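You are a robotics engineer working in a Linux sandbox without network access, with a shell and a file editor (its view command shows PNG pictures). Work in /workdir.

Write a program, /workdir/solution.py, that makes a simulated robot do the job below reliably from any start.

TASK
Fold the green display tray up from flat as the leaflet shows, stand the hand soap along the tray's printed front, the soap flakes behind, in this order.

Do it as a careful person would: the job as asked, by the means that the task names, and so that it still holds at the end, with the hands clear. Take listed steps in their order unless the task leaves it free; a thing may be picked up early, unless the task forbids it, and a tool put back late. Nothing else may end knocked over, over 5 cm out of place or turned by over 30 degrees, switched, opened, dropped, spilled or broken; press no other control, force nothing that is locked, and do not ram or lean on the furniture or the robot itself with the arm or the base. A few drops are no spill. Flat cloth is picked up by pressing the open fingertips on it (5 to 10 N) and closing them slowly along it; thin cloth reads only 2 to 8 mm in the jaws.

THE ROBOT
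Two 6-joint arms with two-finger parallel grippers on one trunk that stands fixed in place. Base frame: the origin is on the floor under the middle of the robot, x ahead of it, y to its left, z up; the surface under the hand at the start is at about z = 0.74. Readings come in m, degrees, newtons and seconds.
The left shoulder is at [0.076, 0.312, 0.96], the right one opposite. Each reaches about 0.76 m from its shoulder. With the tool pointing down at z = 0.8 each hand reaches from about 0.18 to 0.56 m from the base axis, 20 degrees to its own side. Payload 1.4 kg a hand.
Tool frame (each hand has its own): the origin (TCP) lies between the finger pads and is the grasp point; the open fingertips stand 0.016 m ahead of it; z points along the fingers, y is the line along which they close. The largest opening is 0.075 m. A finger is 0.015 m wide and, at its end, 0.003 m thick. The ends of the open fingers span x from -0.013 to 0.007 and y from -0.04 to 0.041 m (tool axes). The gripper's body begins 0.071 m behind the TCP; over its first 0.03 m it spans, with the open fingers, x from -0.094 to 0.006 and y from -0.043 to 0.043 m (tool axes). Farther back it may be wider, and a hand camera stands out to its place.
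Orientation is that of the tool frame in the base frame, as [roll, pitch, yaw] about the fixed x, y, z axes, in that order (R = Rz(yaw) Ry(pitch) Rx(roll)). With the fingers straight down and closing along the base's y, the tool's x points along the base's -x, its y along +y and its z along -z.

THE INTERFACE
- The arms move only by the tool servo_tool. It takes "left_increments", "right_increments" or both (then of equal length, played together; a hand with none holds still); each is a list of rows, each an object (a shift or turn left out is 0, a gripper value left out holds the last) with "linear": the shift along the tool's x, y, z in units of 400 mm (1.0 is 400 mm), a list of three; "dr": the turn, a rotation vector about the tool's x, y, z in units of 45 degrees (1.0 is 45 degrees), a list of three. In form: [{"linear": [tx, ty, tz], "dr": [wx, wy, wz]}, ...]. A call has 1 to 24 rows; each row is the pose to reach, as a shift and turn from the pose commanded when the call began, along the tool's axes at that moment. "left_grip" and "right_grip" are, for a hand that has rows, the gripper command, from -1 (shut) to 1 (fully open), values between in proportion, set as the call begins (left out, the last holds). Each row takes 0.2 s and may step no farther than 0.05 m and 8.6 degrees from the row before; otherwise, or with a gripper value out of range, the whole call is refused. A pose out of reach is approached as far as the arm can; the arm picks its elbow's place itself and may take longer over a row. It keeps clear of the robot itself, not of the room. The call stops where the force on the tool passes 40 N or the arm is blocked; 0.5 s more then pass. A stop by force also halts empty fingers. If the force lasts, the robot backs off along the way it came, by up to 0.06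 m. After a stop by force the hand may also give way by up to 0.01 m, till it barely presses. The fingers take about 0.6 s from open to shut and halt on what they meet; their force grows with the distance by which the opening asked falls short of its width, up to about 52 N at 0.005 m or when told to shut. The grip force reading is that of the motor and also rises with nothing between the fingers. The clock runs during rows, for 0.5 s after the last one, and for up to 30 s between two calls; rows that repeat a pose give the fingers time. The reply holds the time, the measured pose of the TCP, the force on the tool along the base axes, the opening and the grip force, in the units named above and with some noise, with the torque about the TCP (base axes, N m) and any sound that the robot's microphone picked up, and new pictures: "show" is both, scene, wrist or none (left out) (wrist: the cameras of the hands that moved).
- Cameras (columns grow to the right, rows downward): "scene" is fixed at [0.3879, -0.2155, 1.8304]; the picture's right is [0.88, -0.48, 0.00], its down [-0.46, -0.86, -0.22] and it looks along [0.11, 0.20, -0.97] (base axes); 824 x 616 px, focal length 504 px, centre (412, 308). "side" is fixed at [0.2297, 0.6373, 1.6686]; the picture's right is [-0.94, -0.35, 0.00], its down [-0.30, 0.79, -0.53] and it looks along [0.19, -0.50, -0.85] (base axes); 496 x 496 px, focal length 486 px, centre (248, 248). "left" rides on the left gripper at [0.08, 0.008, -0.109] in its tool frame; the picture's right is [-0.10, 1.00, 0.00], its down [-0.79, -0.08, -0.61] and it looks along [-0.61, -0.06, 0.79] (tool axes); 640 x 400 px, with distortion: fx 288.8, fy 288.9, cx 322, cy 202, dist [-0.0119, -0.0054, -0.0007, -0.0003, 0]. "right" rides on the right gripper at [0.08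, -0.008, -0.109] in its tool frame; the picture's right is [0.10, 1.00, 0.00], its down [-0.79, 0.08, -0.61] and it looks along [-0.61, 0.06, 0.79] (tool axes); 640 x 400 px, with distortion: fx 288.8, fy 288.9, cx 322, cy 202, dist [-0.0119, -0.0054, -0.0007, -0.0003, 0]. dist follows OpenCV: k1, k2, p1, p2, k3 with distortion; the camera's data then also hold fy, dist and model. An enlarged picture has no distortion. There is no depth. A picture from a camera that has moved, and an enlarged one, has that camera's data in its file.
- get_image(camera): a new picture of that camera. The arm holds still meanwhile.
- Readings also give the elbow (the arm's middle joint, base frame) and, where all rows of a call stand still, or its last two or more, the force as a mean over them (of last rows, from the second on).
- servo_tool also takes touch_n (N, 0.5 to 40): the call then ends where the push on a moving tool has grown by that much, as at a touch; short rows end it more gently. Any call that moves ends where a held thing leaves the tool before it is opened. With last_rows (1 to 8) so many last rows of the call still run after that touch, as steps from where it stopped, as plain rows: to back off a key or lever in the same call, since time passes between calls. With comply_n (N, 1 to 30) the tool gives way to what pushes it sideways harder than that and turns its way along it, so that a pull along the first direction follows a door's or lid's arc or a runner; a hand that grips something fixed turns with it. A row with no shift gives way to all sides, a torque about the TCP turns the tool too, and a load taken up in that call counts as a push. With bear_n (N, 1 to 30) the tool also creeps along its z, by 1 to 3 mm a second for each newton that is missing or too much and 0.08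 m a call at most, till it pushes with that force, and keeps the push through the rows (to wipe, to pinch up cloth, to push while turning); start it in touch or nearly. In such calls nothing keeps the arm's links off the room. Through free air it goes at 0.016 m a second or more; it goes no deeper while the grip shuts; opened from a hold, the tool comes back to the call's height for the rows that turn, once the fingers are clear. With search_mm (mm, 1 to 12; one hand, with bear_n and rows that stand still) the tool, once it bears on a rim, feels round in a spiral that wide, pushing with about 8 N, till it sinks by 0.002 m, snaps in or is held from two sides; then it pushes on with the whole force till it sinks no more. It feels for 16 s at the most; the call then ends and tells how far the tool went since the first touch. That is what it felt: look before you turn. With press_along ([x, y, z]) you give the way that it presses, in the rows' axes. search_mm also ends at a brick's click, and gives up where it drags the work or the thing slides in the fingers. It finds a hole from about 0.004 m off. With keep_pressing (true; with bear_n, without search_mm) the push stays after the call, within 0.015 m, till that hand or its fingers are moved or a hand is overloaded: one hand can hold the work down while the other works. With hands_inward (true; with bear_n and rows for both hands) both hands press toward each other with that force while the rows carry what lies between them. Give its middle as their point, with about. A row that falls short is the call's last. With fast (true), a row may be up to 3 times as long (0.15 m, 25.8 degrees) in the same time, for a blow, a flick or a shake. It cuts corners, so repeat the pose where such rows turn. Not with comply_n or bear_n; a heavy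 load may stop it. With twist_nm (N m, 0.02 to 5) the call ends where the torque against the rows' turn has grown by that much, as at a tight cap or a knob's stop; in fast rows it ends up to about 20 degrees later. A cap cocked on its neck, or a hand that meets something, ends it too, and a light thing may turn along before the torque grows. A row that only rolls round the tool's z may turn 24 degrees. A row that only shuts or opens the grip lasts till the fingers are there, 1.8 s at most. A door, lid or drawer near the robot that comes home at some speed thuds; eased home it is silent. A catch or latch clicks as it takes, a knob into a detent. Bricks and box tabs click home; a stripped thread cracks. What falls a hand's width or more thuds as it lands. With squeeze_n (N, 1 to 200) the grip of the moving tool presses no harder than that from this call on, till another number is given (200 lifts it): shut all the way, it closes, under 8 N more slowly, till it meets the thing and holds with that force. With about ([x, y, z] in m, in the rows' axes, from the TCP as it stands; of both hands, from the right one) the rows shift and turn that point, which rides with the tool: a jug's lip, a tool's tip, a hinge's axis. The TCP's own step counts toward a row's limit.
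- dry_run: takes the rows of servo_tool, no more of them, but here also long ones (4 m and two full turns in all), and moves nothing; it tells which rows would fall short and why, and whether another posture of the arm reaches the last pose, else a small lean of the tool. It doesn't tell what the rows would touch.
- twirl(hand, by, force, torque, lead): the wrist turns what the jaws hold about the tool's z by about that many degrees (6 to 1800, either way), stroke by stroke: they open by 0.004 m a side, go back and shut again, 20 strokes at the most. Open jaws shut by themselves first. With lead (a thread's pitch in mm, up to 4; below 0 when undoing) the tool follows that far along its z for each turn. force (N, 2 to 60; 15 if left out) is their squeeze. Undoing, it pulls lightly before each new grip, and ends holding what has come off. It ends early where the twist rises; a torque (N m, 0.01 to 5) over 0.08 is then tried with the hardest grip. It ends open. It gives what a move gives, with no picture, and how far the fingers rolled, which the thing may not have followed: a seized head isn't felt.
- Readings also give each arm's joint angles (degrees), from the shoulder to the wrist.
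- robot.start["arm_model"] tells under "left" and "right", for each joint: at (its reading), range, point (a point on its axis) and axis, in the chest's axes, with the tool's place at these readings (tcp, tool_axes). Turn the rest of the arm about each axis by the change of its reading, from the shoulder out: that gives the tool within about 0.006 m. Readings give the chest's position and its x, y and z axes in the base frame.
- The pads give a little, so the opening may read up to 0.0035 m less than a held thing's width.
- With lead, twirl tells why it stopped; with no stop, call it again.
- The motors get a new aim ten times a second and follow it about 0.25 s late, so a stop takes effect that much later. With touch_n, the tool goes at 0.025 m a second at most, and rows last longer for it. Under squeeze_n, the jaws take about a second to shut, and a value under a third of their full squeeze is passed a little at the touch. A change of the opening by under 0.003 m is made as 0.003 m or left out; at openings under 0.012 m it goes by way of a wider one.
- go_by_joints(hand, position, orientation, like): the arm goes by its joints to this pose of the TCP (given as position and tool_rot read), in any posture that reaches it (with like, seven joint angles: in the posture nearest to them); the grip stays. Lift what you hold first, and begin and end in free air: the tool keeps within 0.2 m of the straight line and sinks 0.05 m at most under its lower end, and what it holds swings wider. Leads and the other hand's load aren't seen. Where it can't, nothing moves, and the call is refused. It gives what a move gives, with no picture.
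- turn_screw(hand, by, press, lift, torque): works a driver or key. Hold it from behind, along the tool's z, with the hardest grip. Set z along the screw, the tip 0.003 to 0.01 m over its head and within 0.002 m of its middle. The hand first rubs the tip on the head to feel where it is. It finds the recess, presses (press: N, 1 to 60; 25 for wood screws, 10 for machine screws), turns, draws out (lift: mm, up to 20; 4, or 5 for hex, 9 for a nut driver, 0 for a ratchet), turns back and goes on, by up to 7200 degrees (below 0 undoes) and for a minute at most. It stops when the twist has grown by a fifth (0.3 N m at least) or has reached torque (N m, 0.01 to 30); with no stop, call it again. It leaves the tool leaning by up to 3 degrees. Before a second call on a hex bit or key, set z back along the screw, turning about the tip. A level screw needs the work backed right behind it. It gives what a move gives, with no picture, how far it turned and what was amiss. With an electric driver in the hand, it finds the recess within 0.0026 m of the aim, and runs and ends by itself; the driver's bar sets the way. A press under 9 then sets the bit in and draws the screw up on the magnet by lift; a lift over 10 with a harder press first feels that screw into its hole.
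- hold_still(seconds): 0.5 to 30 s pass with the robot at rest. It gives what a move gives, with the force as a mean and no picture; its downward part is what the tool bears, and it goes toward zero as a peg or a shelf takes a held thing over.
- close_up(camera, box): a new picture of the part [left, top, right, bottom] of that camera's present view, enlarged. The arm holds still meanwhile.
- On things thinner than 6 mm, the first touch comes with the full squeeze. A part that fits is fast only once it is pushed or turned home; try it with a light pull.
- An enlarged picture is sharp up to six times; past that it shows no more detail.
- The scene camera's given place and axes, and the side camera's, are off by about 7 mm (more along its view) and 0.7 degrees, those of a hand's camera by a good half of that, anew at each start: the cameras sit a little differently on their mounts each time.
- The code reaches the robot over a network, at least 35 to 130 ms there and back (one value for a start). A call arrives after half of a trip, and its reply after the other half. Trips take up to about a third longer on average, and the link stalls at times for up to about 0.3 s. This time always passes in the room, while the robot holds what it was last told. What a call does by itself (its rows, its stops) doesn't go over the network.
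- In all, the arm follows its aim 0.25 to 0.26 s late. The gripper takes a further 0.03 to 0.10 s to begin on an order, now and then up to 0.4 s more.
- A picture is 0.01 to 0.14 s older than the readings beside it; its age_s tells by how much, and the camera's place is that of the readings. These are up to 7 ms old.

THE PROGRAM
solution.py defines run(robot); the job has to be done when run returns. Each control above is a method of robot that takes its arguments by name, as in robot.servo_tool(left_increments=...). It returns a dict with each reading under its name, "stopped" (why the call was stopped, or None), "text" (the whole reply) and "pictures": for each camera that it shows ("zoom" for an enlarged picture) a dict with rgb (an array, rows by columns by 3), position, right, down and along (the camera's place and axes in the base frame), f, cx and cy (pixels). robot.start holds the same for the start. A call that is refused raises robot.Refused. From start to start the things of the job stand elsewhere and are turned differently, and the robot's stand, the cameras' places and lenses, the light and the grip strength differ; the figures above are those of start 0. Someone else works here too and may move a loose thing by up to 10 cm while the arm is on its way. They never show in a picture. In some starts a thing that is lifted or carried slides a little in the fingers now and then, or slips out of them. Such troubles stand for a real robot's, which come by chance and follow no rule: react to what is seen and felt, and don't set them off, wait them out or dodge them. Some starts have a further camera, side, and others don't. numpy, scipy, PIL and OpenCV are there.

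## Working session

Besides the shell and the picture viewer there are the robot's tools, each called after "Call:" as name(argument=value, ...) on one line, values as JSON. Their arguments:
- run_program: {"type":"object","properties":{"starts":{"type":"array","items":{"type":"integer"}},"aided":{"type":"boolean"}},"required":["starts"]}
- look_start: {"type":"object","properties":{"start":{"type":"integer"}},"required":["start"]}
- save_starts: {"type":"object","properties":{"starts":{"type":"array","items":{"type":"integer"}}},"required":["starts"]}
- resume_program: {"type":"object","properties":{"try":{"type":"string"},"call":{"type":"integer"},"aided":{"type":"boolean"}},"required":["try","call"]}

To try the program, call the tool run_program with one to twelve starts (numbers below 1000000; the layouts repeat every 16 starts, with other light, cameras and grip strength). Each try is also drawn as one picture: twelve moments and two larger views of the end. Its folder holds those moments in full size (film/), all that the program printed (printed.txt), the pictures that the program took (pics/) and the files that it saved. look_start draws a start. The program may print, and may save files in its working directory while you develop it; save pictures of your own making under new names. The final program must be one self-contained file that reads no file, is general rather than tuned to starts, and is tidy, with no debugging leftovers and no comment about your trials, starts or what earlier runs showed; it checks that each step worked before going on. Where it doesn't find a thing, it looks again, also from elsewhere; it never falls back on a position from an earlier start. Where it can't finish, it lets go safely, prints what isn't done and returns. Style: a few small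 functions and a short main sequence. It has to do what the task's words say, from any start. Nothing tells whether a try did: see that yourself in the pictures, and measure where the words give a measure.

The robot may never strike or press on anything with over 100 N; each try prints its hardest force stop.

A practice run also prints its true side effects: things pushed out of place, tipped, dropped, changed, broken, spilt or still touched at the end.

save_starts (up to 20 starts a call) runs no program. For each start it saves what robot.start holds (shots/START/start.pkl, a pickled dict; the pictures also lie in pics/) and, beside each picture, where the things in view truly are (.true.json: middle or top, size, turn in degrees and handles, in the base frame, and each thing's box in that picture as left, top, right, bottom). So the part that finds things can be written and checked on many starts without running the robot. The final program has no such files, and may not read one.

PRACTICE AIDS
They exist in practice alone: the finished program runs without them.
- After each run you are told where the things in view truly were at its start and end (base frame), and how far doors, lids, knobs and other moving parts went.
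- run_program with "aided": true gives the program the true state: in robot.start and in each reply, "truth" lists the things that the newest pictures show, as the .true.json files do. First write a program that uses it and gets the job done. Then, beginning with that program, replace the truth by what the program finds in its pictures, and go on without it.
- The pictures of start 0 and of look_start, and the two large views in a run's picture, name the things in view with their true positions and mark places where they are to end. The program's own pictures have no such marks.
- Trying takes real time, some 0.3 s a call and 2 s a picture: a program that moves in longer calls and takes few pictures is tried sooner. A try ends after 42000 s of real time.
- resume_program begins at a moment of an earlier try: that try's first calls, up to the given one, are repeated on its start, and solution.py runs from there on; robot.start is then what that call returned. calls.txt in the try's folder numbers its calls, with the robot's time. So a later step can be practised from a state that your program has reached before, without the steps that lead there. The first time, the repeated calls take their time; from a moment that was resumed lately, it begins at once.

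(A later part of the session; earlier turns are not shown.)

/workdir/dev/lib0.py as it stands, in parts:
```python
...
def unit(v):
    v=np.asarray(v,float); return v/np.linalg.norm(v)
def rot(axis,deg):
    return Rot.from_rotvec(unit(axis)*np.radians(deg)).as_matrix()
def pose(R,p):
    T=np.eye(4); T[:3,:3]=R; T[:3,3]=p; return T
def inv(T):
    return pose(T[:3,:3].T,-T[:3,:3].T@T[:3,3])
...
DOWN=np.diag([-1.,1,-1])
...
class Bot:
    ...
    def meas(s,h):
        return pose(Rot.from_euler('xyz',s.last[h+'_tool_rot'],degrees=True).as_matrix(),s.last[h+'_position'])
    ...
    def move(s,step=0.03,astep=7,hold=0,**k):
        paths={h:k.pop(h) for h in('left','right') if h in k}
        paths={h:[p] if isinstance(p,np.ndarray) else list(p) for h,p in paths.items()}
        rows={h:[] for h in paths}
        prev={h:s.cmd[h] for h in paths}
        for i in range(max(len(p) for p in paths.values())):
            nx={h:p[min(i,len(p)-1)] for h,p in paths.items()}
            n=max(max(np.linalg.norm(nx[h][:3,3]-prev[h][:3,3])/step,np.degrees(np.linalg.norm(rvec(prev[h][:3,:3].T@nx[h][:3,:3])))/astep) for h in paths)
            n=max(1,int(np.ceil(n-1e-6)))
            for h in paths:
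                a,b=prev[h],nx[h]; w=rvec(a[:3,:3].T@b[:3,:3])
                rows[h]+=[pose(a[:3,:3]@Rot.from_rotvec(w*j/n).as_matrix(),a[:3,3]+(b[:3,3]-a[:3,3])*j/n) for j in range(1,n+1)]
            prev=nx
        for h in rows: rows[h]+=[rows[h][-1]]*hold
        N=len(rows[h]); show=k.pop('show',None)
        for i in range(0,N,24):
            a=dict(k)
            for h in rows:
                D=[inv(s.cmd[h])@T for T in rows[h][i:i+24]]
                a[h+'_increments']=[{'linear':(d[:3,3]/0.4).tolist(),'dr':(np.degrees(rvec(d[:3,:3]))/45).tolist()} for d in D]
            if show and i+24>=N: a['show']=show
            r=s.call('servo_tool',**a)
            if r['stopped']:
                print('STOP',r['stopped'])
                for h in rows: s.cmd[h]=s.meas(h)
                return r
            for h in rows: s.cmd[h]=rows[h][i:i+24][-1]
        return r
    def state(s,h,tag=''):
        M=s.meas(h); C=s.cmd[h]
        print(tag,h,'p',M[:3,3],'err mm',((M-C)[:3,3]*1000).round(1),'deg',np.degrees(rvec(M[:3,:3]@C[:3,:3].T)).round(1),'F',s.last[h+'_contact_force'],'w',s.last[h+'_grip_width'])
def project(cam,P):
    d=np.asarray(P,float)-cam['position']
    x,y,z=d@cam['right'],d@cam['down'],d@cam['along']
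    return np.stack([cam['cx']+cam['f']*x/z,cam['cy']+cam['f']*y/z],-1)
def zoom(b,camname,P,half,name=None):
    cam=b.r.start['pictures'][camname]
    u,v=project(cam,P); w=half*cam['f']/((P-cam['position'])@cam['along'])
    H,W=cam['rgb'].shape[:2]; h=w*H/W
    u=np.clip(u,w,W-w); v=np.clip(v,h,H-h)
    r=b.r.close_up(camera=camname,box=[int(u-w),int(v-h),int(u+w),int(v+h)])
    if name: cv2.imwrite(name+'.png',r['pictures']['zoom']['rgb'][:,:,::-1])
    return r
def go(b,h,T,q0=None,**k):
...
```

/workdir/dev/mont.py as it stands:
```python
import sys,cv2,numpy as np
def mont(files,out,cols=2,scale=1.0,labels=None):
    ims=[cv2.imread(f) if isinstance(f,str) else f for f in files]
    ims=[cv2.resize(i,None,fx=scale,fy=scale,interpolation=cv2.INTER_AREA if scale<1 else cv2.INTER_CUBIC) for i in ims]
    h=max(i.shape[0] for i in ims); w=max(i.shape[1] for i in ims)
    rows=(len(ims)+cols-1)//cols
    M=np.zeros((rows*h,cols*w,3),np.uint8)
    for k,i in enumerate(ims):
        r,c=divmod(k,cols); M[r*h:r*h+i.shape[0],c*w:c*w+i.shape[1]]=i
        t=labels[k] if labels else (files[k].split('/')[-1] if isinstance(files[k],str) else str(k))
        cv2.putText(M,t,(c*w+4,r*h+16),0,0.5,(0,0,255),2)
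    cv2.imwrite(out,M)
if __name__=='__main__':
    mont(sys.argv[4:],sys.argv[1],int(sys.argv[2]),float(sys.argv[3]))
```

View /workdir/v/a.png

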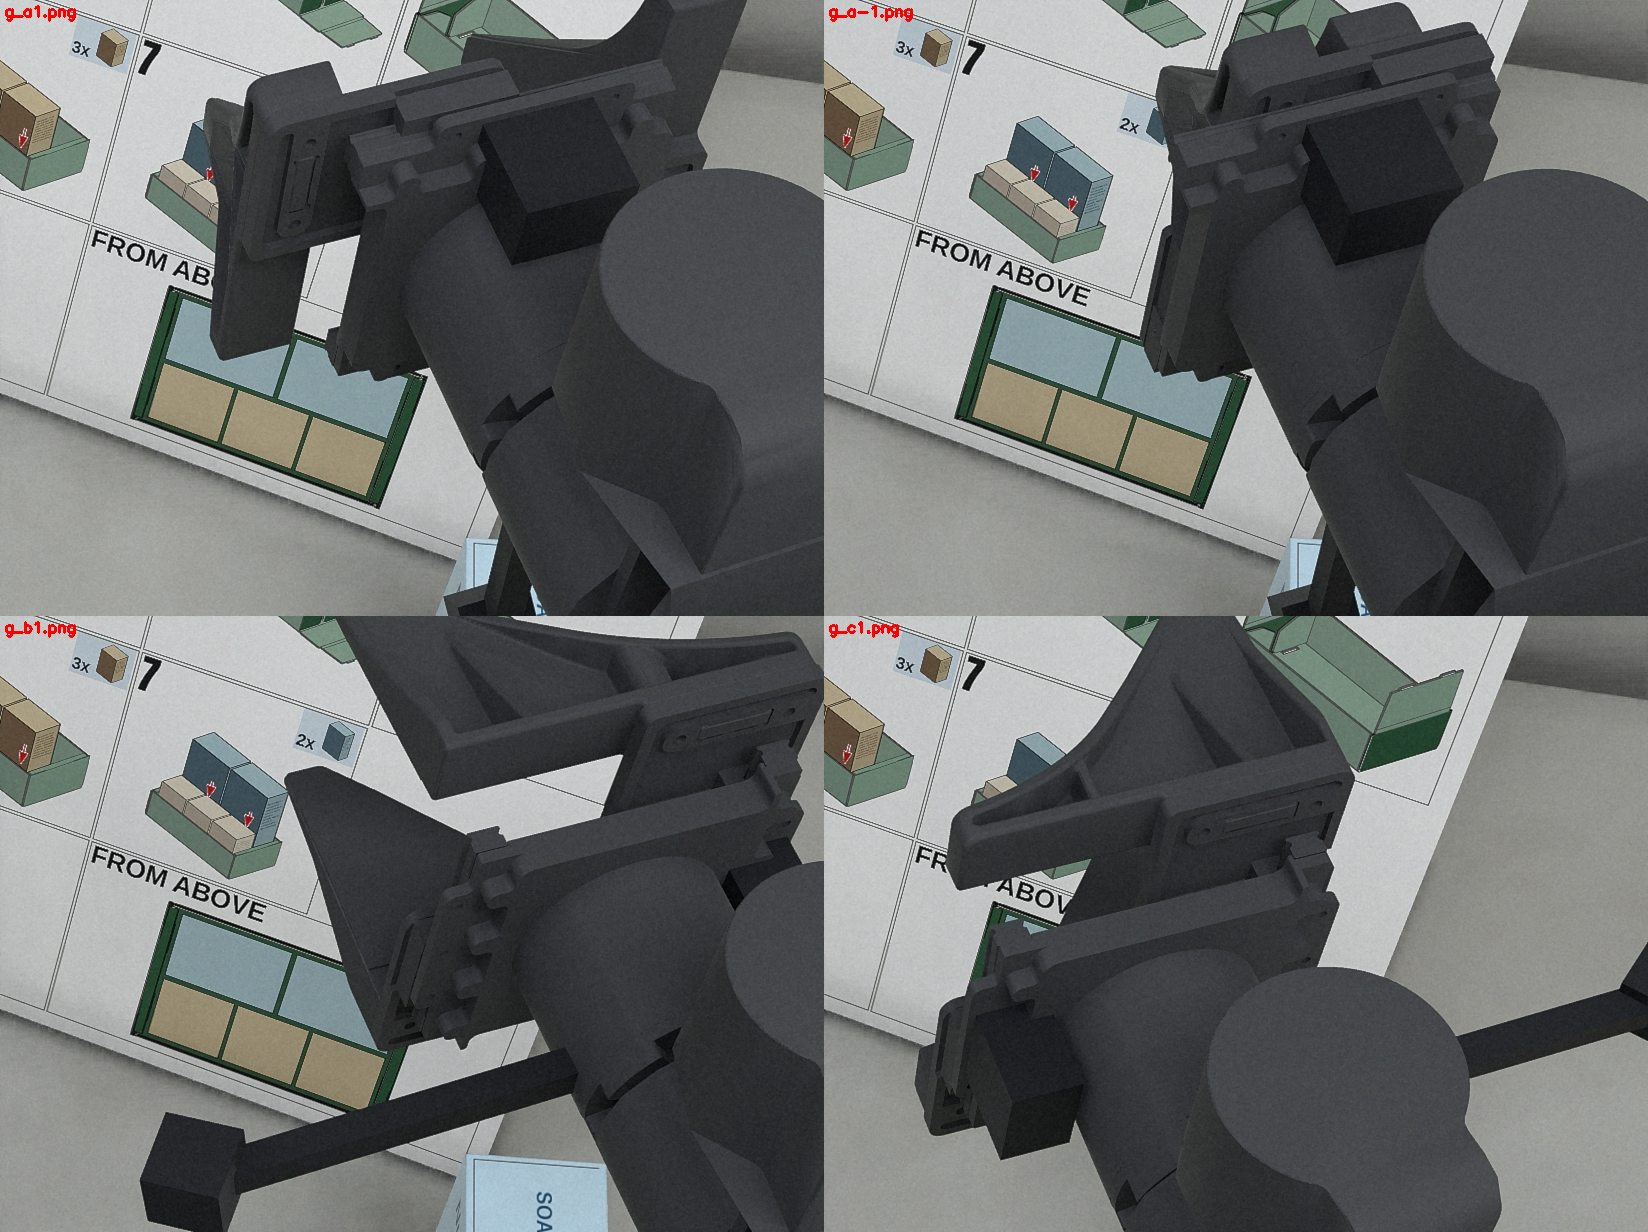

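```bash
cd /workdir; cat > dev/e1.py <<'E'
def run(robot):
    b=Bot(robot)
    h='right'
    P=np.array([0.36,-0.0,1.33])
    cam=robot.start['pictures']['scene']
    ray=unit(P-cam['position'])
    d=unit([0.44,0.45,0]); d=unit(d-ray*(d@ray))
    Rs={'a':np.c_[ray,np.cross(d,ray),d]}
    Rs['b']=Rs['a']@rot(Z,90)
    Rs['c']=Rs['a']@rot(Z,-90)
    for n,R in Rs.items():
        go(b,h,pose(R,P))
        for g in (1,-1):
            r=b.move(right=pose(R,P),right_grip=g,step=0.045,astep=8,hold=2)
            b.state(h,n)
            if g==1 or n=='a':
                r=zoom(b,'scene',P-0.04*d-(0.03*R[:,0] if n!='a' else 0),0.11)
                c=r['pictures']['zoom']; im=cv2.convertScaleAbs(c['rgb'][:,:,::-1],alpha=2.0); M=b.meas(h)
                for u in np.arange(-0.1,0.051,0.01):
                    for w in np.arange(-0.12,0.021,0.01):
                        p=[0,u,w] if n=='a' else [u,0,w]
                        q=project(c,M[:3,:3]@p+M[:3,3])
                        cv2.circle(im,(int(q[0]),int(q[1])),2,(0,0,255) if abs(u)<1e-6 or abs(w)<1e-6 else (0,255,255),-1)
                cv2.imwrite(f'g_{n}{g}.png',im)
E
cat dev/lib0.py dev/e1.py > solution.py
```

```text
(no output)
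```

Call:
run_program(starts=[9])

```text
start 9: the program ran to its end; ended at 28 s after 15 calls; force stops 0; side effects: none; picture: runs/005_start9/film.png
truly, at the start (base frame, m): green display tray middle [0.363, 0.035, 0.741], turned -83.0 degrees; hand soap box middle [0.301, 0.449, 0.78], turned 45.0 degrees; hand soap box middle [0.436, 0.372, 0.78], turned 161.0 degrees; hand soap box middle [0.543, 0.295, 0.78], turned -22.0 degrees; soap flakes box middle [0.421, -0.271, 0.802], turned 110.0 degrees; soap flakes box middle [0.526, -0.168, 0.802], turned -174.0 degrees; green display tray right inner wall middle [0.386, -0.158, 0.741], turned to 0.0 degrees (shut 90.0, open 0.0); green display tray left inner wall middle [0.341, 0.227, 0.741], turned to 0.0 degrees (shut 90.0, open 0.0); green display tray right wall top middle [0.383, -0.129, 0.741], turned to 0.0 degrees (shut 90.0, open 0.0); green display tray right front ear middle [0.293, -0.107, 0.741], turned to 0.0 degrees (shut 90.0, open 0.0); green display tray left wall top middle [0.344, 0.198, 0.741], turned to 0.0 degrees (shut 90.0, open 0.0); green display tray right outer wall middle [0.379, -0.1, 0.741], turned to 0.0 degrees (shut 90.0, open 0.0); green display tray left outer wall middle [0.348, 0.169, 0.741], turned to 0.0 degrees (shut 90.0, open 0.0)
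truly, at the end (base frame, m): green display tray middle [0.363, 0.035, 0.741], turned -83.0 degrees; hand soap box middle [0.301, 0.449, 0.78], turned 45.0 degrees; hand soap box middle [0.436, 0.372, 0.78], turned 161.0 degrees; hand soap box middle [0.543, 0.295, 0.78], turned -22.0 degrees; soap flakes box middle [0.421, -0.271, 0.802], turned 110.0 degrees; soap flakes box middle [0.526, -0.168, 0.802], turned -174.0 degrees; green display tray left inner wall middle [0.341, 0.227, 0.741], turned to 0.0 degrees (shut 90.0, open 0.0); green display tray left wall top middle [0.344, 0.198, 0.741], turned to 0.0 degrees (shut 90.0, open 0.0); green display tray left outer wall middle [0.348, 0.169, 0.741], turned to 0.0 degrees (shut 90.0, open 0.0)
truly, parts that move: green display tray right inner wall turns from 90 (shut) to 0 (open) degrees: 0 at the start, 0 to 0 on the way, 0 at the end; green display tray left inner wall turns from 90 (shut) to 0 (open) degrees: 0 at the start, 0 to 0 on the way, 0 at the end; green display tray right wall top turns from 90 (shut) to 0 (open) degrees: 0 at the start, 0 to 0 on the way, 0 at the end; green display tray right front ear turns from 90 (shut) to 0 (open) degrees: 0 at the start, 0 to 0 on the way, 0 at the end; green display tray left wall top turns from 90 (shut) to 0 (open) degrees: 0 at the start, 0 to 0 on the way, 0 at the end; green display tray right outer wall turns from 90 (shut) to 0 (open) degrees: 0 at the start, 0 to 0 on the way, 0 at the end; green display tray left outer wall turns from 90 (shut) to 0 (open) degrees: 0 at the start, 0 to 0 on the way, 0 at the end; green display tray right back ear turns from 90 (shut) to 0 (open) degrees: 0 at the start, 0 to 0 on the way, 0 at the end
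a right p [0.3659 0.0003 1.3271] err mm [ 5.9  0.3 -2.9] deg [-0.7  0.4 -0.9] F [2.7, 2.9, 3.9] w 0.0749
a right p [0.3653 0.001  1.327 ] err mm [ 5.3  1.  -3. ] deg [-0.7  0.4 -0.7] F [3.7, 2.3, 4.6] w 0.0
b right p [ 0.3571 -0.0017  1.3357] err mm [-2.9 -1.7  5.7] deg [ 0.1 -0.6 -0.3] F [-2.5, -0.2, 1.0] w 0.0749
b right p [ 0.3574 -0.0019  1.3349] err mm [-2.6 -1.9  4.9] deg [-0.  -0.6 -0.2] F [-0.7, 0.1, 1.1] w 0.0
c right p [0.3654 0.0042 1.3263] err mm [ 5.4  4.2 -3.7] deg [-0.5  1.1  0.3] F [4.9, 2.4, 1.8] w 0.0746
c right p [0.3653 0.0042 1.3261] err mm [ 5.3  4.2 -3.9] deg [-0.4  1.2  0.2] F [3.8, 2.7, 4.6] w 0.0
```

```bash
cd /workdir/runs/005_start9; python3 ../../dev/mont.py ../../v/a.png 2 1 g_a1.png g_a-1.png g_b1.png g_c1.png
```

```text
(no output)
```

View /workdir/v/a.png

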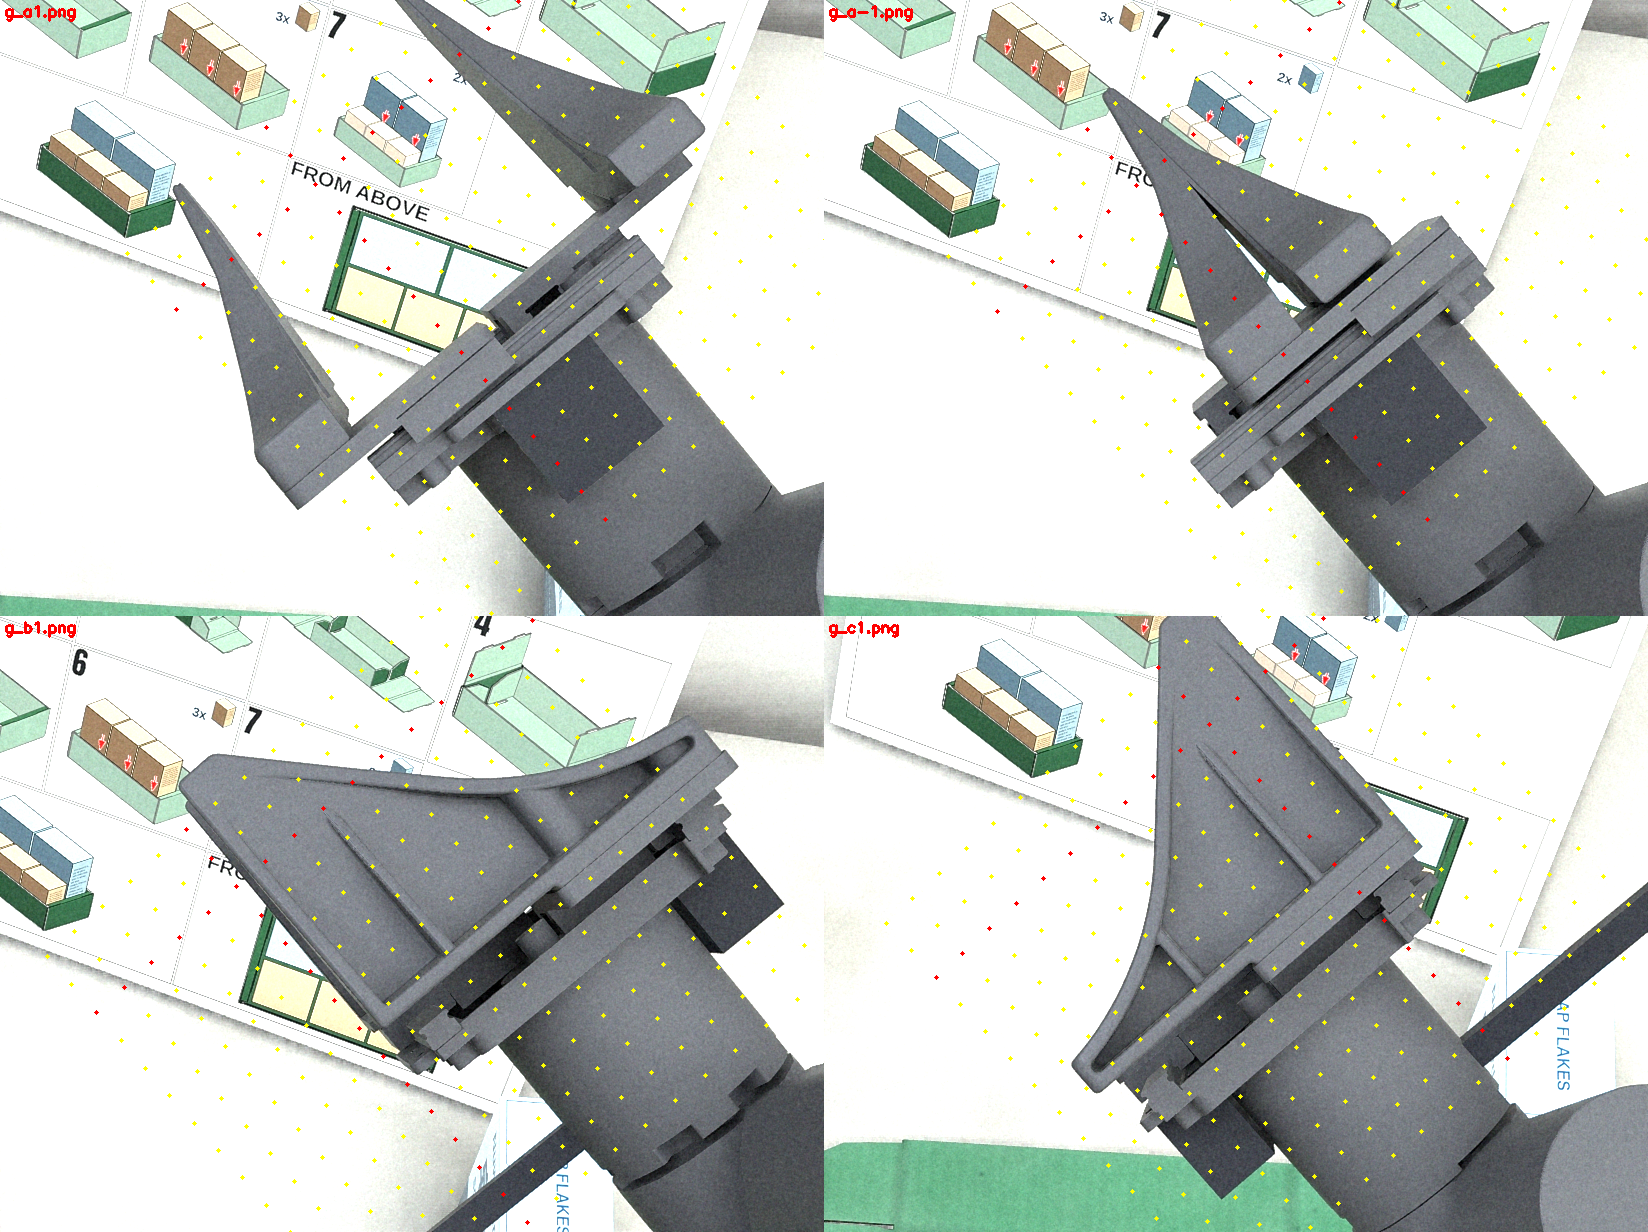

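```bash
cd /workdir; cat >> dev/lib0.py <<'E'
def truth(b,pic=True):
    r=b.r.get_image(camera='scene') if pic else b.r.start
    t=r['truth']; t=t['things'] if isinstance(t,dict) else t
    return t
def angles(t,tag=''):
    s=[]
    for x in t:
        if 'now' in x: s.append(''.join(w[0] for w in x['name'].split()[3:]).upper()+'=%.0f'%x['now'])
        elif x['name']=='green display tray': s.insert(0,str(x['centre'])+' yaw %s tilt %s'%(x['yaw'],x['tilt']))
    print(tag,' '.join([s[0]]+sorted(s[1:])) if s else '')
def tray_frame(t):
    x=[x for x in t if x['name']=='green display tray'][0]
    yaw=(x['yaw']+180)%180-90
    return pose(rot(Z,yaw),[x['centre'][0],x['centre'][1],0.74])
def settle(b,h,T,n=3,tol=0.0015,**k):
    for i in range(n):
        M=b.meas(h); e=T[:3,3]-M[:3,3]
        if np.linalg.norm(e)<tol: break
        C=b.cmd[h].copy(); C[:3,3]+=e
        b.move(**{h:C},**k)
E
cat > dev/e2.py <<'E'
def run(robot):
    b=Bot(robot)
    t=truth(b,False); angles(t)
    F=tray_frame(t); print(F)
    W=lambda R,p: F@pose(R,p)
    go(b,'left',W(DOWN,[0,0.03,0.08]),left_grip=-1)
    b.state('left')
    r=b.move(left=W(DOWN,[0,0.03,0.03]))
    b.state('left')
    r=b.move(left=W(DOWN,[0,0.03,-0.01]),touch_n=6,step=0.01)
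    print(r['text'][:60],r['stopped']); b.state('left')
    r=b.move(left=b.cmd['left'],bear_n=10,keep_pressing=True,hold=3)
    print([l for l in r['text'].split('\n') if not l.startswith(('left_','right_','chest'))]); b.state('left')
    h='right'
    R=rot(X,30)@DOWN
    print(R[:,2])
    tip=np.array([0,-0.038,0.016])
    at=lambda p,R=R: W(R,np.array(p)-R@tip)
    go(b,h,at([0,-0.24,0.1]))
    b.move(right=at([0,-0.24,0.02])); b.state(h)
    r=b.move(right=at([0,-0.24,-0.03]),touch_n=4,step=0.01); b.state(h)
    M=inv(F)@b.meas(h); p=M[:3,:3]@tip+M[:3,3]; print('tip',p)
    r=b.move(right=b.cmd[h],show='both')
    b.state(h)
    z=p[2]
    for y in (-0.225,-0.215,-0.205,-0.19,-0.17):
        r=b.move(right=at([0,y,z-0.002]),step=0.005,show='both'); b.state(h,y)
        t=r['truth']; angles(t['things'] if isinstance(t,dict) else t)
E
cat dev/lib0.py dev/e2.py > solution.py
```

```text
(no output)
```

Call:
run_program(starts=[4], aided=true)

```text
start 4: the program ran to its end; ended at 18 s after 13 calls; force stops 0; side effects: soap tray is still touched; soap tray right inner is still touched; picture: runs/006_start4/film.png
truly, at the start (base frame, m): green display tray middle [0.468, 0.003, 0.741], turned -97.0 degrees; hand soap box middle [0.301, 0.236, 0.78], turned 67.0 degrees; hand soap box middle [0.482, 0.288, 0.78], turned 35.0 degrees; hand soap box middle [0.284, 0.132, 0.78], turned 69.0 degrees; soap flakes box middle [0.365, -0.47, 0.802], turned -25.0 degrees; soap flakes box middle [0.481, -0.441, 0.802], turned -108.0 degrees; green display tray right front ear middle [0.365, -0.117, 0.741], turned to 0.0 degrees (shut 90.0, open 0.0); green display tray left front ear middle [0.399, 0.145, 0.741], turned to 0.0 degrees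 (shut 90.0, open 0.0); green display tray front wall middle [0.38, 0.014, 0.741], turned to 0.0 degrees (shut 90.0, open 0.0); green display tray right inner wall middle [0.443, -0.19, 0.741], turned to 0.0 degrees (shut 90.0, open 0.0); green display tray right wall top middle [0.446, -0.161, 0.741], turned to 0.0 degrees (shut 90.0, open 0.0); green display tray right outer wall middle [0.45, -0.131, 0.741], turned to 0.0 degrees (shut 90.0, open 0.0); green display tray left outer wall middle [0.485, 0.137, 0.741], turned to 0.0 degrees (shut 90.0, open 0.0); green display tray left wall top middle [0.489, 0.166, 0.741], turned to 0.0 degrees (shut 90.0, open 0.0); green display tray left inner wall middle [0.493, 0.195, 0.741], turned to 0.0 degrees (shut 90.0, open 0.0); green display tray right back ear middle [0.537, -0.139, 0.741], turned to 0.0 degrees (shut 90.0, open 0.0)
truly, at the end (base frame, m): green display tray middle [0.475, 0.024, 0.741], turned -98.0 degrees; hand soap box middle [0.301, 0.236, 0.78], turned 67.0 degrees; hand soap box middle [0.482, 0.288, 0.78], turned 35.0 degrees; hand soap box middle [0.284, 0.132, 0.78], turned 69.0 degrees; soap flakes box middle [0.365, -0.47, 0.802], turned -25.0 degrees; soap flakes box middle [0.481, -0.441, 0.802], turned -108.0 degrees; green display tray right inner wall middle [0.448, -0.168, 0.742], turned to 0.0 degrees (shut 90.0, open 0.0); green display tray right wall top middle [0.452, -0.139, 0.741], turned to 0.0 degrees (shut 90.0, open 0.0); green display tray right outer wall middle [0.456, -0.11, 0.741], turned to 0.0 degrees (shut 90.0, open 0.0); green display tray front wall middle [0.388, 0.036, 0.742], turned to 0.0 degrees (shut 90.0, open 0.0); green display tray left outer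 wall middle [0.494, 0.157, 0.742], turned to 0.0 degrees (shut 90.0, open 0.0); green display tray right front ear middle [0.371, -0.095, 0.742], turned to 0.0 degrees (shut 90.0, open 0.0); green display tray back wall middle [0.563, 0.011, 0.742], turned to 0.0 degrees (shut 90.0, open 0.0); green display tray right back ear middle [0.542, -0.119, 0.742], turned to 0.0 degrees (shut 90.0, open 0.0); green display tray left front ear middle [0.408, 0.167, 0.742], turned to 0.0 degrees (shut 90.0, open 0.0); green display tray left wall top middle [0.499, 0.187, 0.742], turned to 0.0 degrees (shut 90.0, open 0.0)
truly, parts that move: green display tray right front ear turns from 90 (shut) to 0 (open) degrees: 0 at the start, 0 to 0 on the way, 0 at the end; green display tray left front ear turns from 90 (shut) to 0 (open) degrees: 0 at the start, 0 to 0 on the way, 0 at the end; green display tray front wall turns from 90 (shut) to 0 (open) degrees: 0 at the start, 0 to 0 on the way, 0 at the end; green display tray right inner wall turns from 90 (shut) to 0 (open) degrees: 0 at the start, 0 to 0 on the way, 0 at the end; green display tray right wall top turns from 90 (shut) to 0 (open) degrees: 0 at the start, 0 to 0 on the way, 0 at the end; green display tray right outer wall turns from 90 (shut) to 0 (open) degrees: 0 at the start, 0 to 0 on the way, 0 at the end; green display tray left outer wall turns from 90 (shut) to 0 (open) degrees: 0 at the start, 0 to 0 on the way, 0 at the end; green display tray left wall top turns from 90 (shut) to 0 (open) degrees: 0 at the start, 0 to 0 on the way, 0 at the end
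7319 86.8703 89.9953 23.9431]
 left p [0.4944 0.016  0.8228] err mm [ 24.3 -17.7   3.2] deg [-3.8 -6.6  0.7] F [-7.0, 3.6, -1.9] w 0.0
 left p [0.4615 0.0361 0.7726] err mm [-10.2   3.3   2.6] deg [1.3 1.8 0.5] F [8.4, -5.9, 3.6] w 0.0
STOP stopped in row 2 (left hand): the force on the tool changed by as much as was asked; the commanded pose now lies on the row's line, as far along as the tool got
time_s: 5.1
left_position: [0.4617, 0.0361, 0.7615]
left_too stopped in row 2 (left hand): the force on the tool changed by as much as was asked; the commanded pose now lies on the row's line, as far along as the tool got
 left p [0.4617 0.0361 0.7615] err mm [0. 0. 0.] deg [0. 0. 0.] F [7.0, -4.1, -0.7] w 0.0
['time_s: 6.4', "left joints allow a turn about the tool's z of: [140.0, -90.0]"]
 left p [0.4601 0.0367 0.7596] err mm [-1.6  0.6 -1.9] deg [-0.1 -0.1  0. ] F [0.7, 0.5, 4.1] w 0.0
[ 0.     0.5   -0.866]
 right p [ 0.4407 -0.212   0.8001] err mm [-1.1 -1.5  7.2] deg [-0.8  0.8 -0.7] F [-0.4, -0.5, 2.1] w 0.075
STOP stopped in row 5 (right hand): the force on the tool changed by as much as was asked; the commanded pose now lies on the row's line, as far along as the tool got
 right p [ 0.4476 -0.2123  0.7717] err mm [0. 0. 0.] deg [0. 0. 0.] F [-0.4, -0.3, 0.3] w 0.075
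tip [ 0.0061 -0.2415 -0.0008]
 right p [ 0.4476 -0.2123  0.7718] err mm [0.  0.  0.1] deg [0. 0. 0.] F [-0.2, -0.4, 0.6] w 0.075
-0.225 right p [ 0.4474 -0.2099  0.7717] err mm [  3.8 -14.3   1.7] deg [-1.1 -0.5 -0.9] F [0.4, -6.1, 4.0] w 0.075
 [0.469, 0.002, 0.741] yaw -98.0 tilt 0 BW=0 FW=0 LFE=0 LOW=0 LWT=-0 RBE=0 RFE=0 RIW=-0 ROW=0 RWT=-0
-0.215 right p [ 0.4479 -0.2083  0.7711] err mm [  3.1 -22.6   1.1] deg [-2.6 -0.1 -1.3] F [-0.7, -7.3, 4.6] w 0.075
 [0.469, 0.002, 0.741] yaw -98.0 tilt 0 BW=0 FW=0 LFE=0 LOW=0 LWT=-0 RBE=0 RFE=0 RIW=-0 ROW=0 RWT=-0
-0.205 right p [ 0.4462 -0.186   0.7721] err mm [  0.1 -10.3   2.1] deg [-1.9 -0.3  0.3] F [-2.0, -4.1, 1.7] w 0.075
 [0.47, 0.004, 0.741] yaw -97.0 tilt 0 BW=0 FW=0 LFE=0 LOW=0 LWT=-0 RBE=0 RFE=0 RIW=-0 ROW=0 RWT=-0
-0.19 right p [ 0.4462 -0.1787  0.7708] err mm [ -1.7 -17.8   0.8] deg [-2.9 -0.  -0.3] F [-2.7, -5.3, 1.2] w 0.075
 [0.472, 0.01, 0.741] yaw -97.0 tilt 0 BW=0 FW=0 LFE=0 LOW=0 LWT=-0 RBE=0 RFE=0 RIW=-0 ROW=0 RWT=0
-0.17 right p [ 0.4467 -0.1639  0.7704] err mm [ -3.6 -22.9   0.4] deg [-3.9  0.2 -0.6] F [-7.9, -5.7, 2.5] w 0.075
 [0.475, 0.024, 0.741] yaw -98.0 tilt 0 BW=0 FW=0 LFE=0 LOW=0 LWT=0 RBE=0 RFE=0 RIW=0 ROW=0 RWT=0
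```

```bash
cd /workdir/runs/006_start4; head -c 1200 printed.txt; ls pics | grep png | tr '\n' ' '; python3 ../../dev/mont.py ../../v/a.png 2 1 $(ls pics/*right.png | tail -6)
```

```text
 [0.468, 0.003, 0.741] yaw -97.0 tilt 0 FW=0 LFE=0 LIW=0 LOW=0 LWT=0 RBE=0 RFE=0 RIW=0 ROW=0 RWT=0
[[ 0.9925  0.1219  0.      0.468 ]
 [-0.1219  0.9925  0.      0.003 ]
 [ 0.      0.      1.      0.74  ]
 [ 0.      0.      0.      1.    ]]
IK err 0.0027533181112583756 [30.8753 78.7908 13.7319 86.8703 89.9953 23.9431]
 left p [0.4944 0.016  0.8228] err mm [ 24.3 -17.7   3.2] deg [-3.8 -6.6  0.7] F [-7.0, 3.6, -1.9] w 0.0
 left p [0.4615 0.0361 0.7726] err mm [-10.2   3.3   2.6] deg [1.3 1.8 0.5] F [8.4, -5.9, 3.6] w 0.0
STOP stopped in row 2 (left hand): the force on the tool changed by as much as was asked; the commanded pose now lies on the row's line, as far along as the tool got
time_s: 5.1
left_position: [0.4617, 0.0361, 0.7615]
left_too stopped in row 2 (left hand): the force on the tool changed by as much as was asked; the commanded pose now lies on the row's line, as far along as the tool got
 left p [0.4617 0.0361 0.7615] err mm [0. 0. 0.] deg [0. 0. 0.] F [7.0, -4.1, -0.7] w 0.0
['time_s: 6.4', "left joints allow a turn about the tool's z of: [140.0, -90.0]"]
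 left p [0.4601 0.0367 0.7596] err mm [-1.6  0.6 -1.9] deg [-0.1 -0.1  0. ] F [0.7, 0.5, 4.1] w 0.0
[ 0.     0.5   000_left.png 000_right.png 000_scene.png 000_side.png 010_right.png 010_scene.png 011_right.png 011_scene.png 012_right.png 012_scene.png 013_right.png 013_scene.png 014_right.png 014_scene.png 015_right.png 015_scene.png 
```

View /workdir/v/a.png

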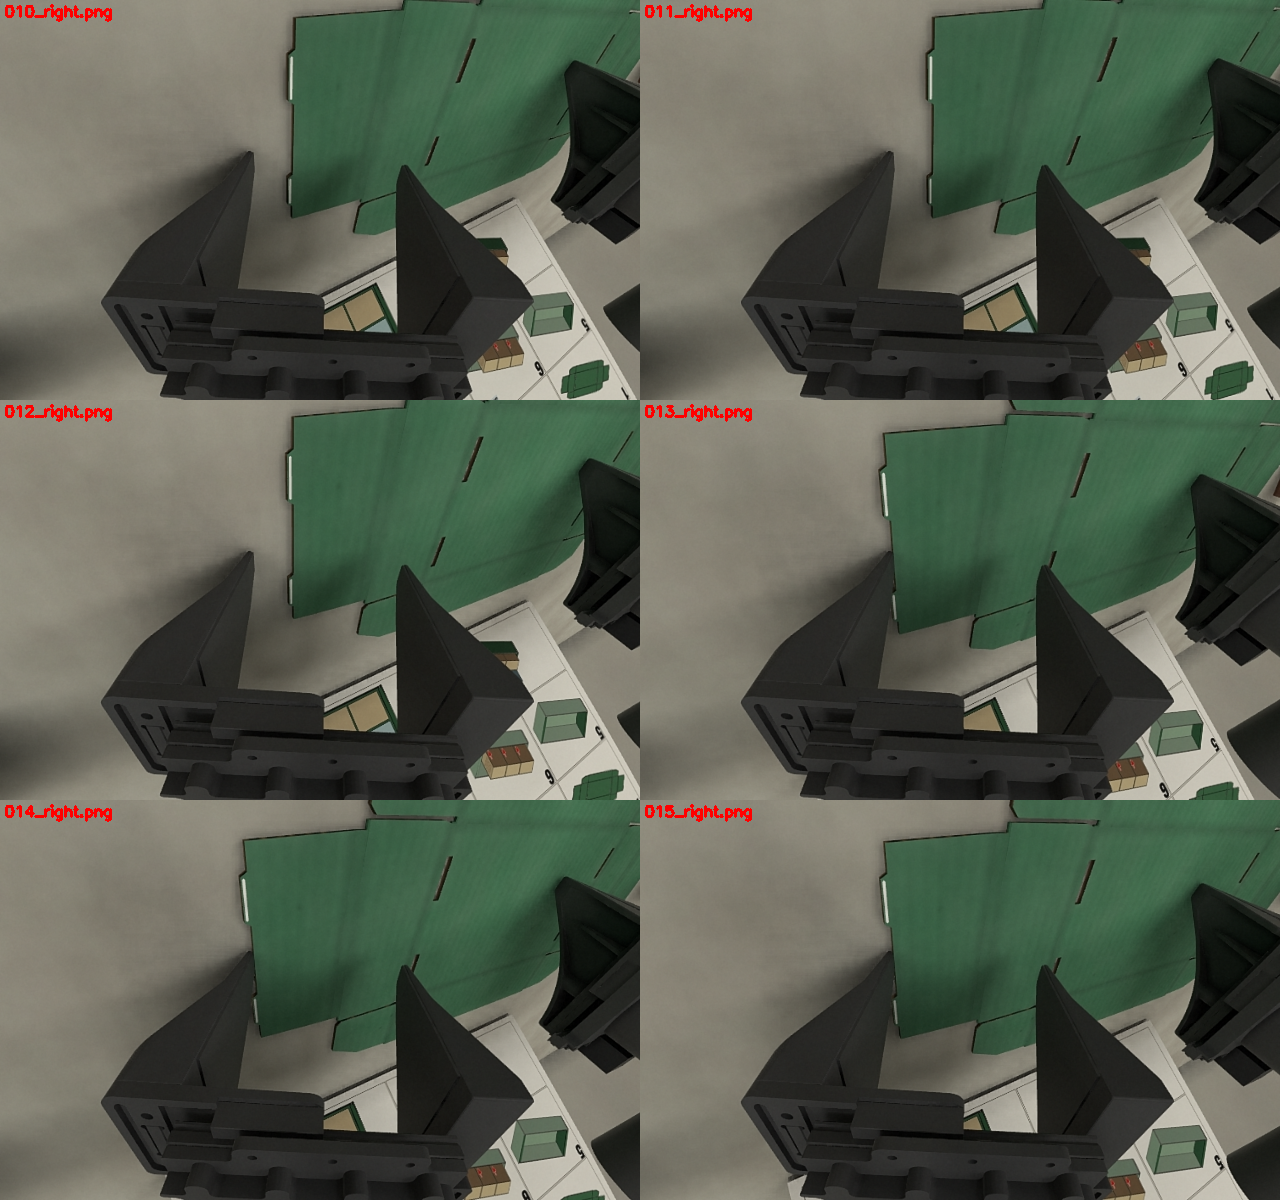

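```bash
cd /workdir; cat runs/006_start4/calls.txt | cut -c1-100 | tail -4; cat >> dev/lib0.py <<'E'
def shifted(T,d):
    T=T.copy(); T[:3,3]+=d; return T
def tr(r):
    t=r['truth']; return t['things'] if isinstance(t,dict) else t
E
cat > dev/e3.py <<'E'
def run(robot):
    b=Bot(robot); h='right'
    print(list(robot.start.keys()))
    for d in [(0,0,.008),(0,0,.008),(0,0.003,.008),(0,0.008,0.008),(0,0.02,0.015),(0,0.02,0.02)]:
        r=b.move(right=shifted(b.cmd[h],d),step=0.004,show='both'); b.state(h)
        angles(tr(r))
E
cat dev/lib0.py dev/e3.py > solution.py
```

```text
10 14.7 s servo_tool
11 15.7 s servo_tool
12 16.8 s servo_tool
13 18.2 s servo_tool
```

Call:
resume_program(try="runs/006_start4", call=12, aided=true)

```text
start 4: the program ran to its end; ended at 25 s after 6 calls; force stops 0; side effects: soap tray is still touched; picture: runs/007_start4/film.png
truly, at the start (base frame, m): green display tray middle [0.468, 0.003, 0.741], turned -97.0 degrees; hand soap box middle [0.301, 0.236, 0.78], turned 67.0 degrees; hand soap box middle [0.482, 0.288, 0.78], turned 35.0 degrees; hand soap box middle [0.284, 0.132, 0.78], turned 69.0 degrees; soap flakes box middle [0.365, -0.47, 0.802], turned -25.0 degrees; soap flakes box middle [0.481, -0.441, 0.802], turned -108.0 degrees; green display tray right front ear middle [0.365, -0.117, 0.741], turned to 0.0 degrees (shut 90.0, open 0.0); green display tray left front ear middle [0.399, 0.145, 0.741], turned to 0.0 degrees (shut 90.0, open 0.0); green display tray front wall middle [0.38, 0.014, 0.741], turned to 0.0 degrees (shut 90.0, open 0.0); green display tray right inner wall middle [0.443, -0.19, 0.741], turned to 0.0 degrees (shut 90.0, open 0.0); green display tray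 right wall top middle [0.446, -0.161, 0.741], turned to 0.0 degrees (shut 90.0, open 0.0); green display tray right outer wall middle [0.45, -0.131, 0.741], turned to 0.0 degrees (shut 90.0, open 0.0); green display tray left outer wall middle [0.485, 0.137, 0.741], turned to 0.0 degrees (shut 90.0, open 0.0); green display tray left wall top middle [0.489, 0.166, 0.741], turned to 0.0 degrees (shut 90.0, open 0.0); green display tray left inner wall middle [0.493, 0.195, 0.741], turned to 0.0 degrees (shut 90.0, open 0.0); green display tray right back ear middle [0.537, -0.139, 0.741], turned to 0.0 degrees (shut 90.0, open 0.0)
truly, at the end (base frame, m): green display tray middle [0.473, 0.012, 0.741], turned -97.0 degrees; hand soap box middle [0.301, 0.236, 0.78], turned 67.0 degrees; hand soap box middle [0.482, 0.288, 0.78], turned 35.0 degrees; hand soap box middle [0.284, 0.132, 0.78], turned 69.0 degrees; soap flakes box middle [0.365, -0.47, 0.802], turned -25.0 degrees; soap flakes box middle [0.481, -0.441, 0.802], turned -108.0 degrees; green display tray front wall middle [0.385, 0.023, 0.742], turned to 0.0 degrees (shut 90.0, open 0.0); green display tray right outer wall middle [0.455, -0.122, 0.742], turned to 0.0 degrees (shut 90.0, open 0.0); green display tray right wall top middle [0.451, -0.152, 0.742], turned to 0.0 degrees (shut 90.0, open 0.0); green display tray left outer wall middle [0.49, 0.146, 0.742], turned to 0.0 degrees (shut 90.0, open 0.0); green display tray right inner wall middle [0.447, -0.181, 0.742], turned to -0.0 degrees (shut 90.0, open 0.0); green display tray right front ear middle [0.369, -0.108, 0.742], turned to 0.0 degrees (shut 90.0, open 0.0); green display tray back wall middle [0.56, 0.0, 0.742], turned to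 0.0 degrees (shut 90.0, open 0.0); green display tray left front ear middle [0.404, 0.154, 0.742], turned to 0.0 degrees (shut 90.0, open 0.0); green display tray left wall top middle [0.494, 0.175, 0.742], turned to -0.0 degrees (shut 90.0, open 0.0); green display tray right back ear middle [0.541, -0.13, 0.742], turned to 0.0 degrees (shut 90.0, open 0.0)
truly, parts that move: green display tray right front ear turns from 90 (shut) to 0 (open) degrees: 0 at the start, 0 to 0 on the way, 0 at the end; green display tray left front ear turns from 90 (shut) to 0 (open) degrees: 0 at the start, 0 to 0 on the way, 0 at the end; green display tray front wall turns from 90 (shut) to 0 (open) degrees: 0 at the start, 0 to 0 on the way, 0 at the end; green display tray right inner wall turns from 90 (shut) to 0 (open) degrees: 0 at the start, 0 to 0 on the way, -0 at the end; green display tray right wall top turns from 90 (shut) to 0 (open) degrees: 0 at the start, 0 to 0 on the way, 0 at the end; green display tray right outer wall turns from 90 (shut) to 0 (open) degrees: 0 at the start, 0 to 0 on the way, 0 at the end; green display tray left outer wall turns from 90 (shut) to 0 (open) degrees: 0 at the start, 0 to 0 on the way, 0 at the end; green display tray left wall top turns from 90 (shut) to 0 (open) degrees: 0 at the start, 0 to 0 on the way, -0 at the end
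['stopped', 'text', 'time_s', 'left_position', 'left_tool_rot', 'left_contact_force', 'left_still pressing with', 'left_torque', 'left_grip_width', 'left_gripper_force', 'left_joint angles', 'left_elbow', 'right_position', 'right_tool_rot', 'right_contact_force', 'right_torque', 'right_grip_width', 'right_gripper_force', 'right_joint angles', 'right_elbow', "right joints allow a turn about the tool's z of", 'chest position', 'chest axes', 'truth', 'pictures', 'arm_model']
 right p [ 0.4468 -0.1772  0.7714] err mm [ 0.4  1.8 -7.6] deg [ 0.1 -0.  -0.1] F [-3.0, -3.7, 0.9] w 0.075
 [0.473, 0.012, 0.741] yaw -97.0 tilt 0 BW=0 FW=0 LFE=0 LOW=0 LWT=-0 RBE=0 RFE=0 RIW=-0 ROW=0 RWT=0
 right p [ 0.4442 -0.1768  0.7718] err mm [ -2.2   2.2 -15.2] deg [ 0.1  0.6 -0.1] F [-0.3, -2.4, -3.1] w 0.075
 [0.473, 0.012, 0.741] yaw -97.0 tilt 0 BW=0 FW=0 LFE=0 LOW=0 LWT=-0 RBE=0 RFE=0 RIW=-0 ROW=0 RWT=0
 right p [ 0.4383 -0.1652  0.7783] err mm [ -8.1  10.8 -16.7] deg [1.5 1.8 0.5] F [1.0, -1.3, -3.4] w 0.075
 [0.473, 0.012, 0.741] yaw -97.0 tilt 0 BW=0 FW=0 LFE=0 LOW=0 LWT=-0 RBE=0 RFE=0 RIW=-0 ROW=0 RWT=0
 right p [ 0.4405 -0.1581  0.7864] err mm [ -5.9   9.9 -16.6] deg [1.9 1.6 0.3] F [-0.7, -1.0, -3.9] w 0.075
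 [0.473, 0.012, 0.741] yaw -97.0 tilt 0 BW=0 FW=0 LFE=0 LOW=0 LWT=-0 RBE=0 RFE=0 RIW=-0 ROW=0 RWT=0
 right p [ 0.4418 -0.1376  0.8026] err mm [ -4.6  10.4 -15.4] deg [2.3 1.5 0.3] F [-0.2, 0.2, -4.6] w 0.075
 [0.473, 0.012, 0.741] yaw -97.0 tilt 0 BW=0 FW=0 LFE=0 LOW=0 LWT=-0 RBE=0 RFE=0 RIW=-0 ROW=0 RWT=0
 right p [ 0.4418 -0.1175  0.8242] err mm [ -4.6  10.5 -13.8] deg [2.7 1.7 0.4] F [0.7, -1.1, -4.8] w 0.075
 [0.473, 0.012, 0.741] yaw -97.0 tilt 0 BW=0 FW=0 LFE=0 LOW=0 LWT=-0 RBE=0 RFE=0 RIW=-0 ROW=0 RWT=0
```

```bash
cd /workdir; cat > dev/e2.py <<'E'
def run(robot):
    b=Bot(robot)
    t=truth(b,False)
    F=tray_frame(t)
    W=lambda R,p: F@pose(R,p)
    RL=rot(X,-10)@rot(Y,-10)@DOWN
    go(b,'left',W(RL,[0,0.03,0.08]),left_grip=-1)
    r=b.move(left=W(RL,[0,0.03,0.03]))
    r=b.move(left=W(RL,[0,0.03,-0.01]),touch_n=6,step=0.01)
    r=b.move(left=shifted(b.cmd['left'],RL[:,2]*0.03),step=0.01)
    b.state('left')
    h='right'
    tip=np.array([0,-0.038,0.016])
    for tilt in (-8,0,8,16,45,60):
        F=tray_frame(t)
        R=rot(X,tilt)@DOWN
        at=lambda p,R=R: W(R,np.array(p)-R@tip)
        def show(tag):
            M=inv(F)@b.meas(h); p=M[:3,:3]@tip+M[:3,3]; print(tilt,tag,'tip',(p*1000).round(1),'tilt %.1f'%np.degrees(np.arctan2(M[1,2],-M[2,2])),b.last[h+'_contact_force']); return p
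        if tilt<20: tip=np.array([0,-0.038,0.016])
        go(b,h,at([0,-0.235,0.06]))
        b.move(right=at([0,-0.235,0.015]))
        b.move(right=at([0,-0.235,-0.012]),step=0.01); show('down')
        b.move(right=at([0,-0.185,-0.006]),step=0.008); show('in')
        r=b.move(right=at([0,-0.185,0.025]),step=0.004,show='both'); show('up')
        t=tr(r); angles(t)
        b.move(right=at([0,-0.25,0.04]))
E
cat dev/lib0.py dev/e2.py > solution.py; sed -i "s/print('STOP',r\['stopped'\])/print('STOP',r['stopped'][:70])/" dev/lib0.py solution.py
```

```text
(no output)
```

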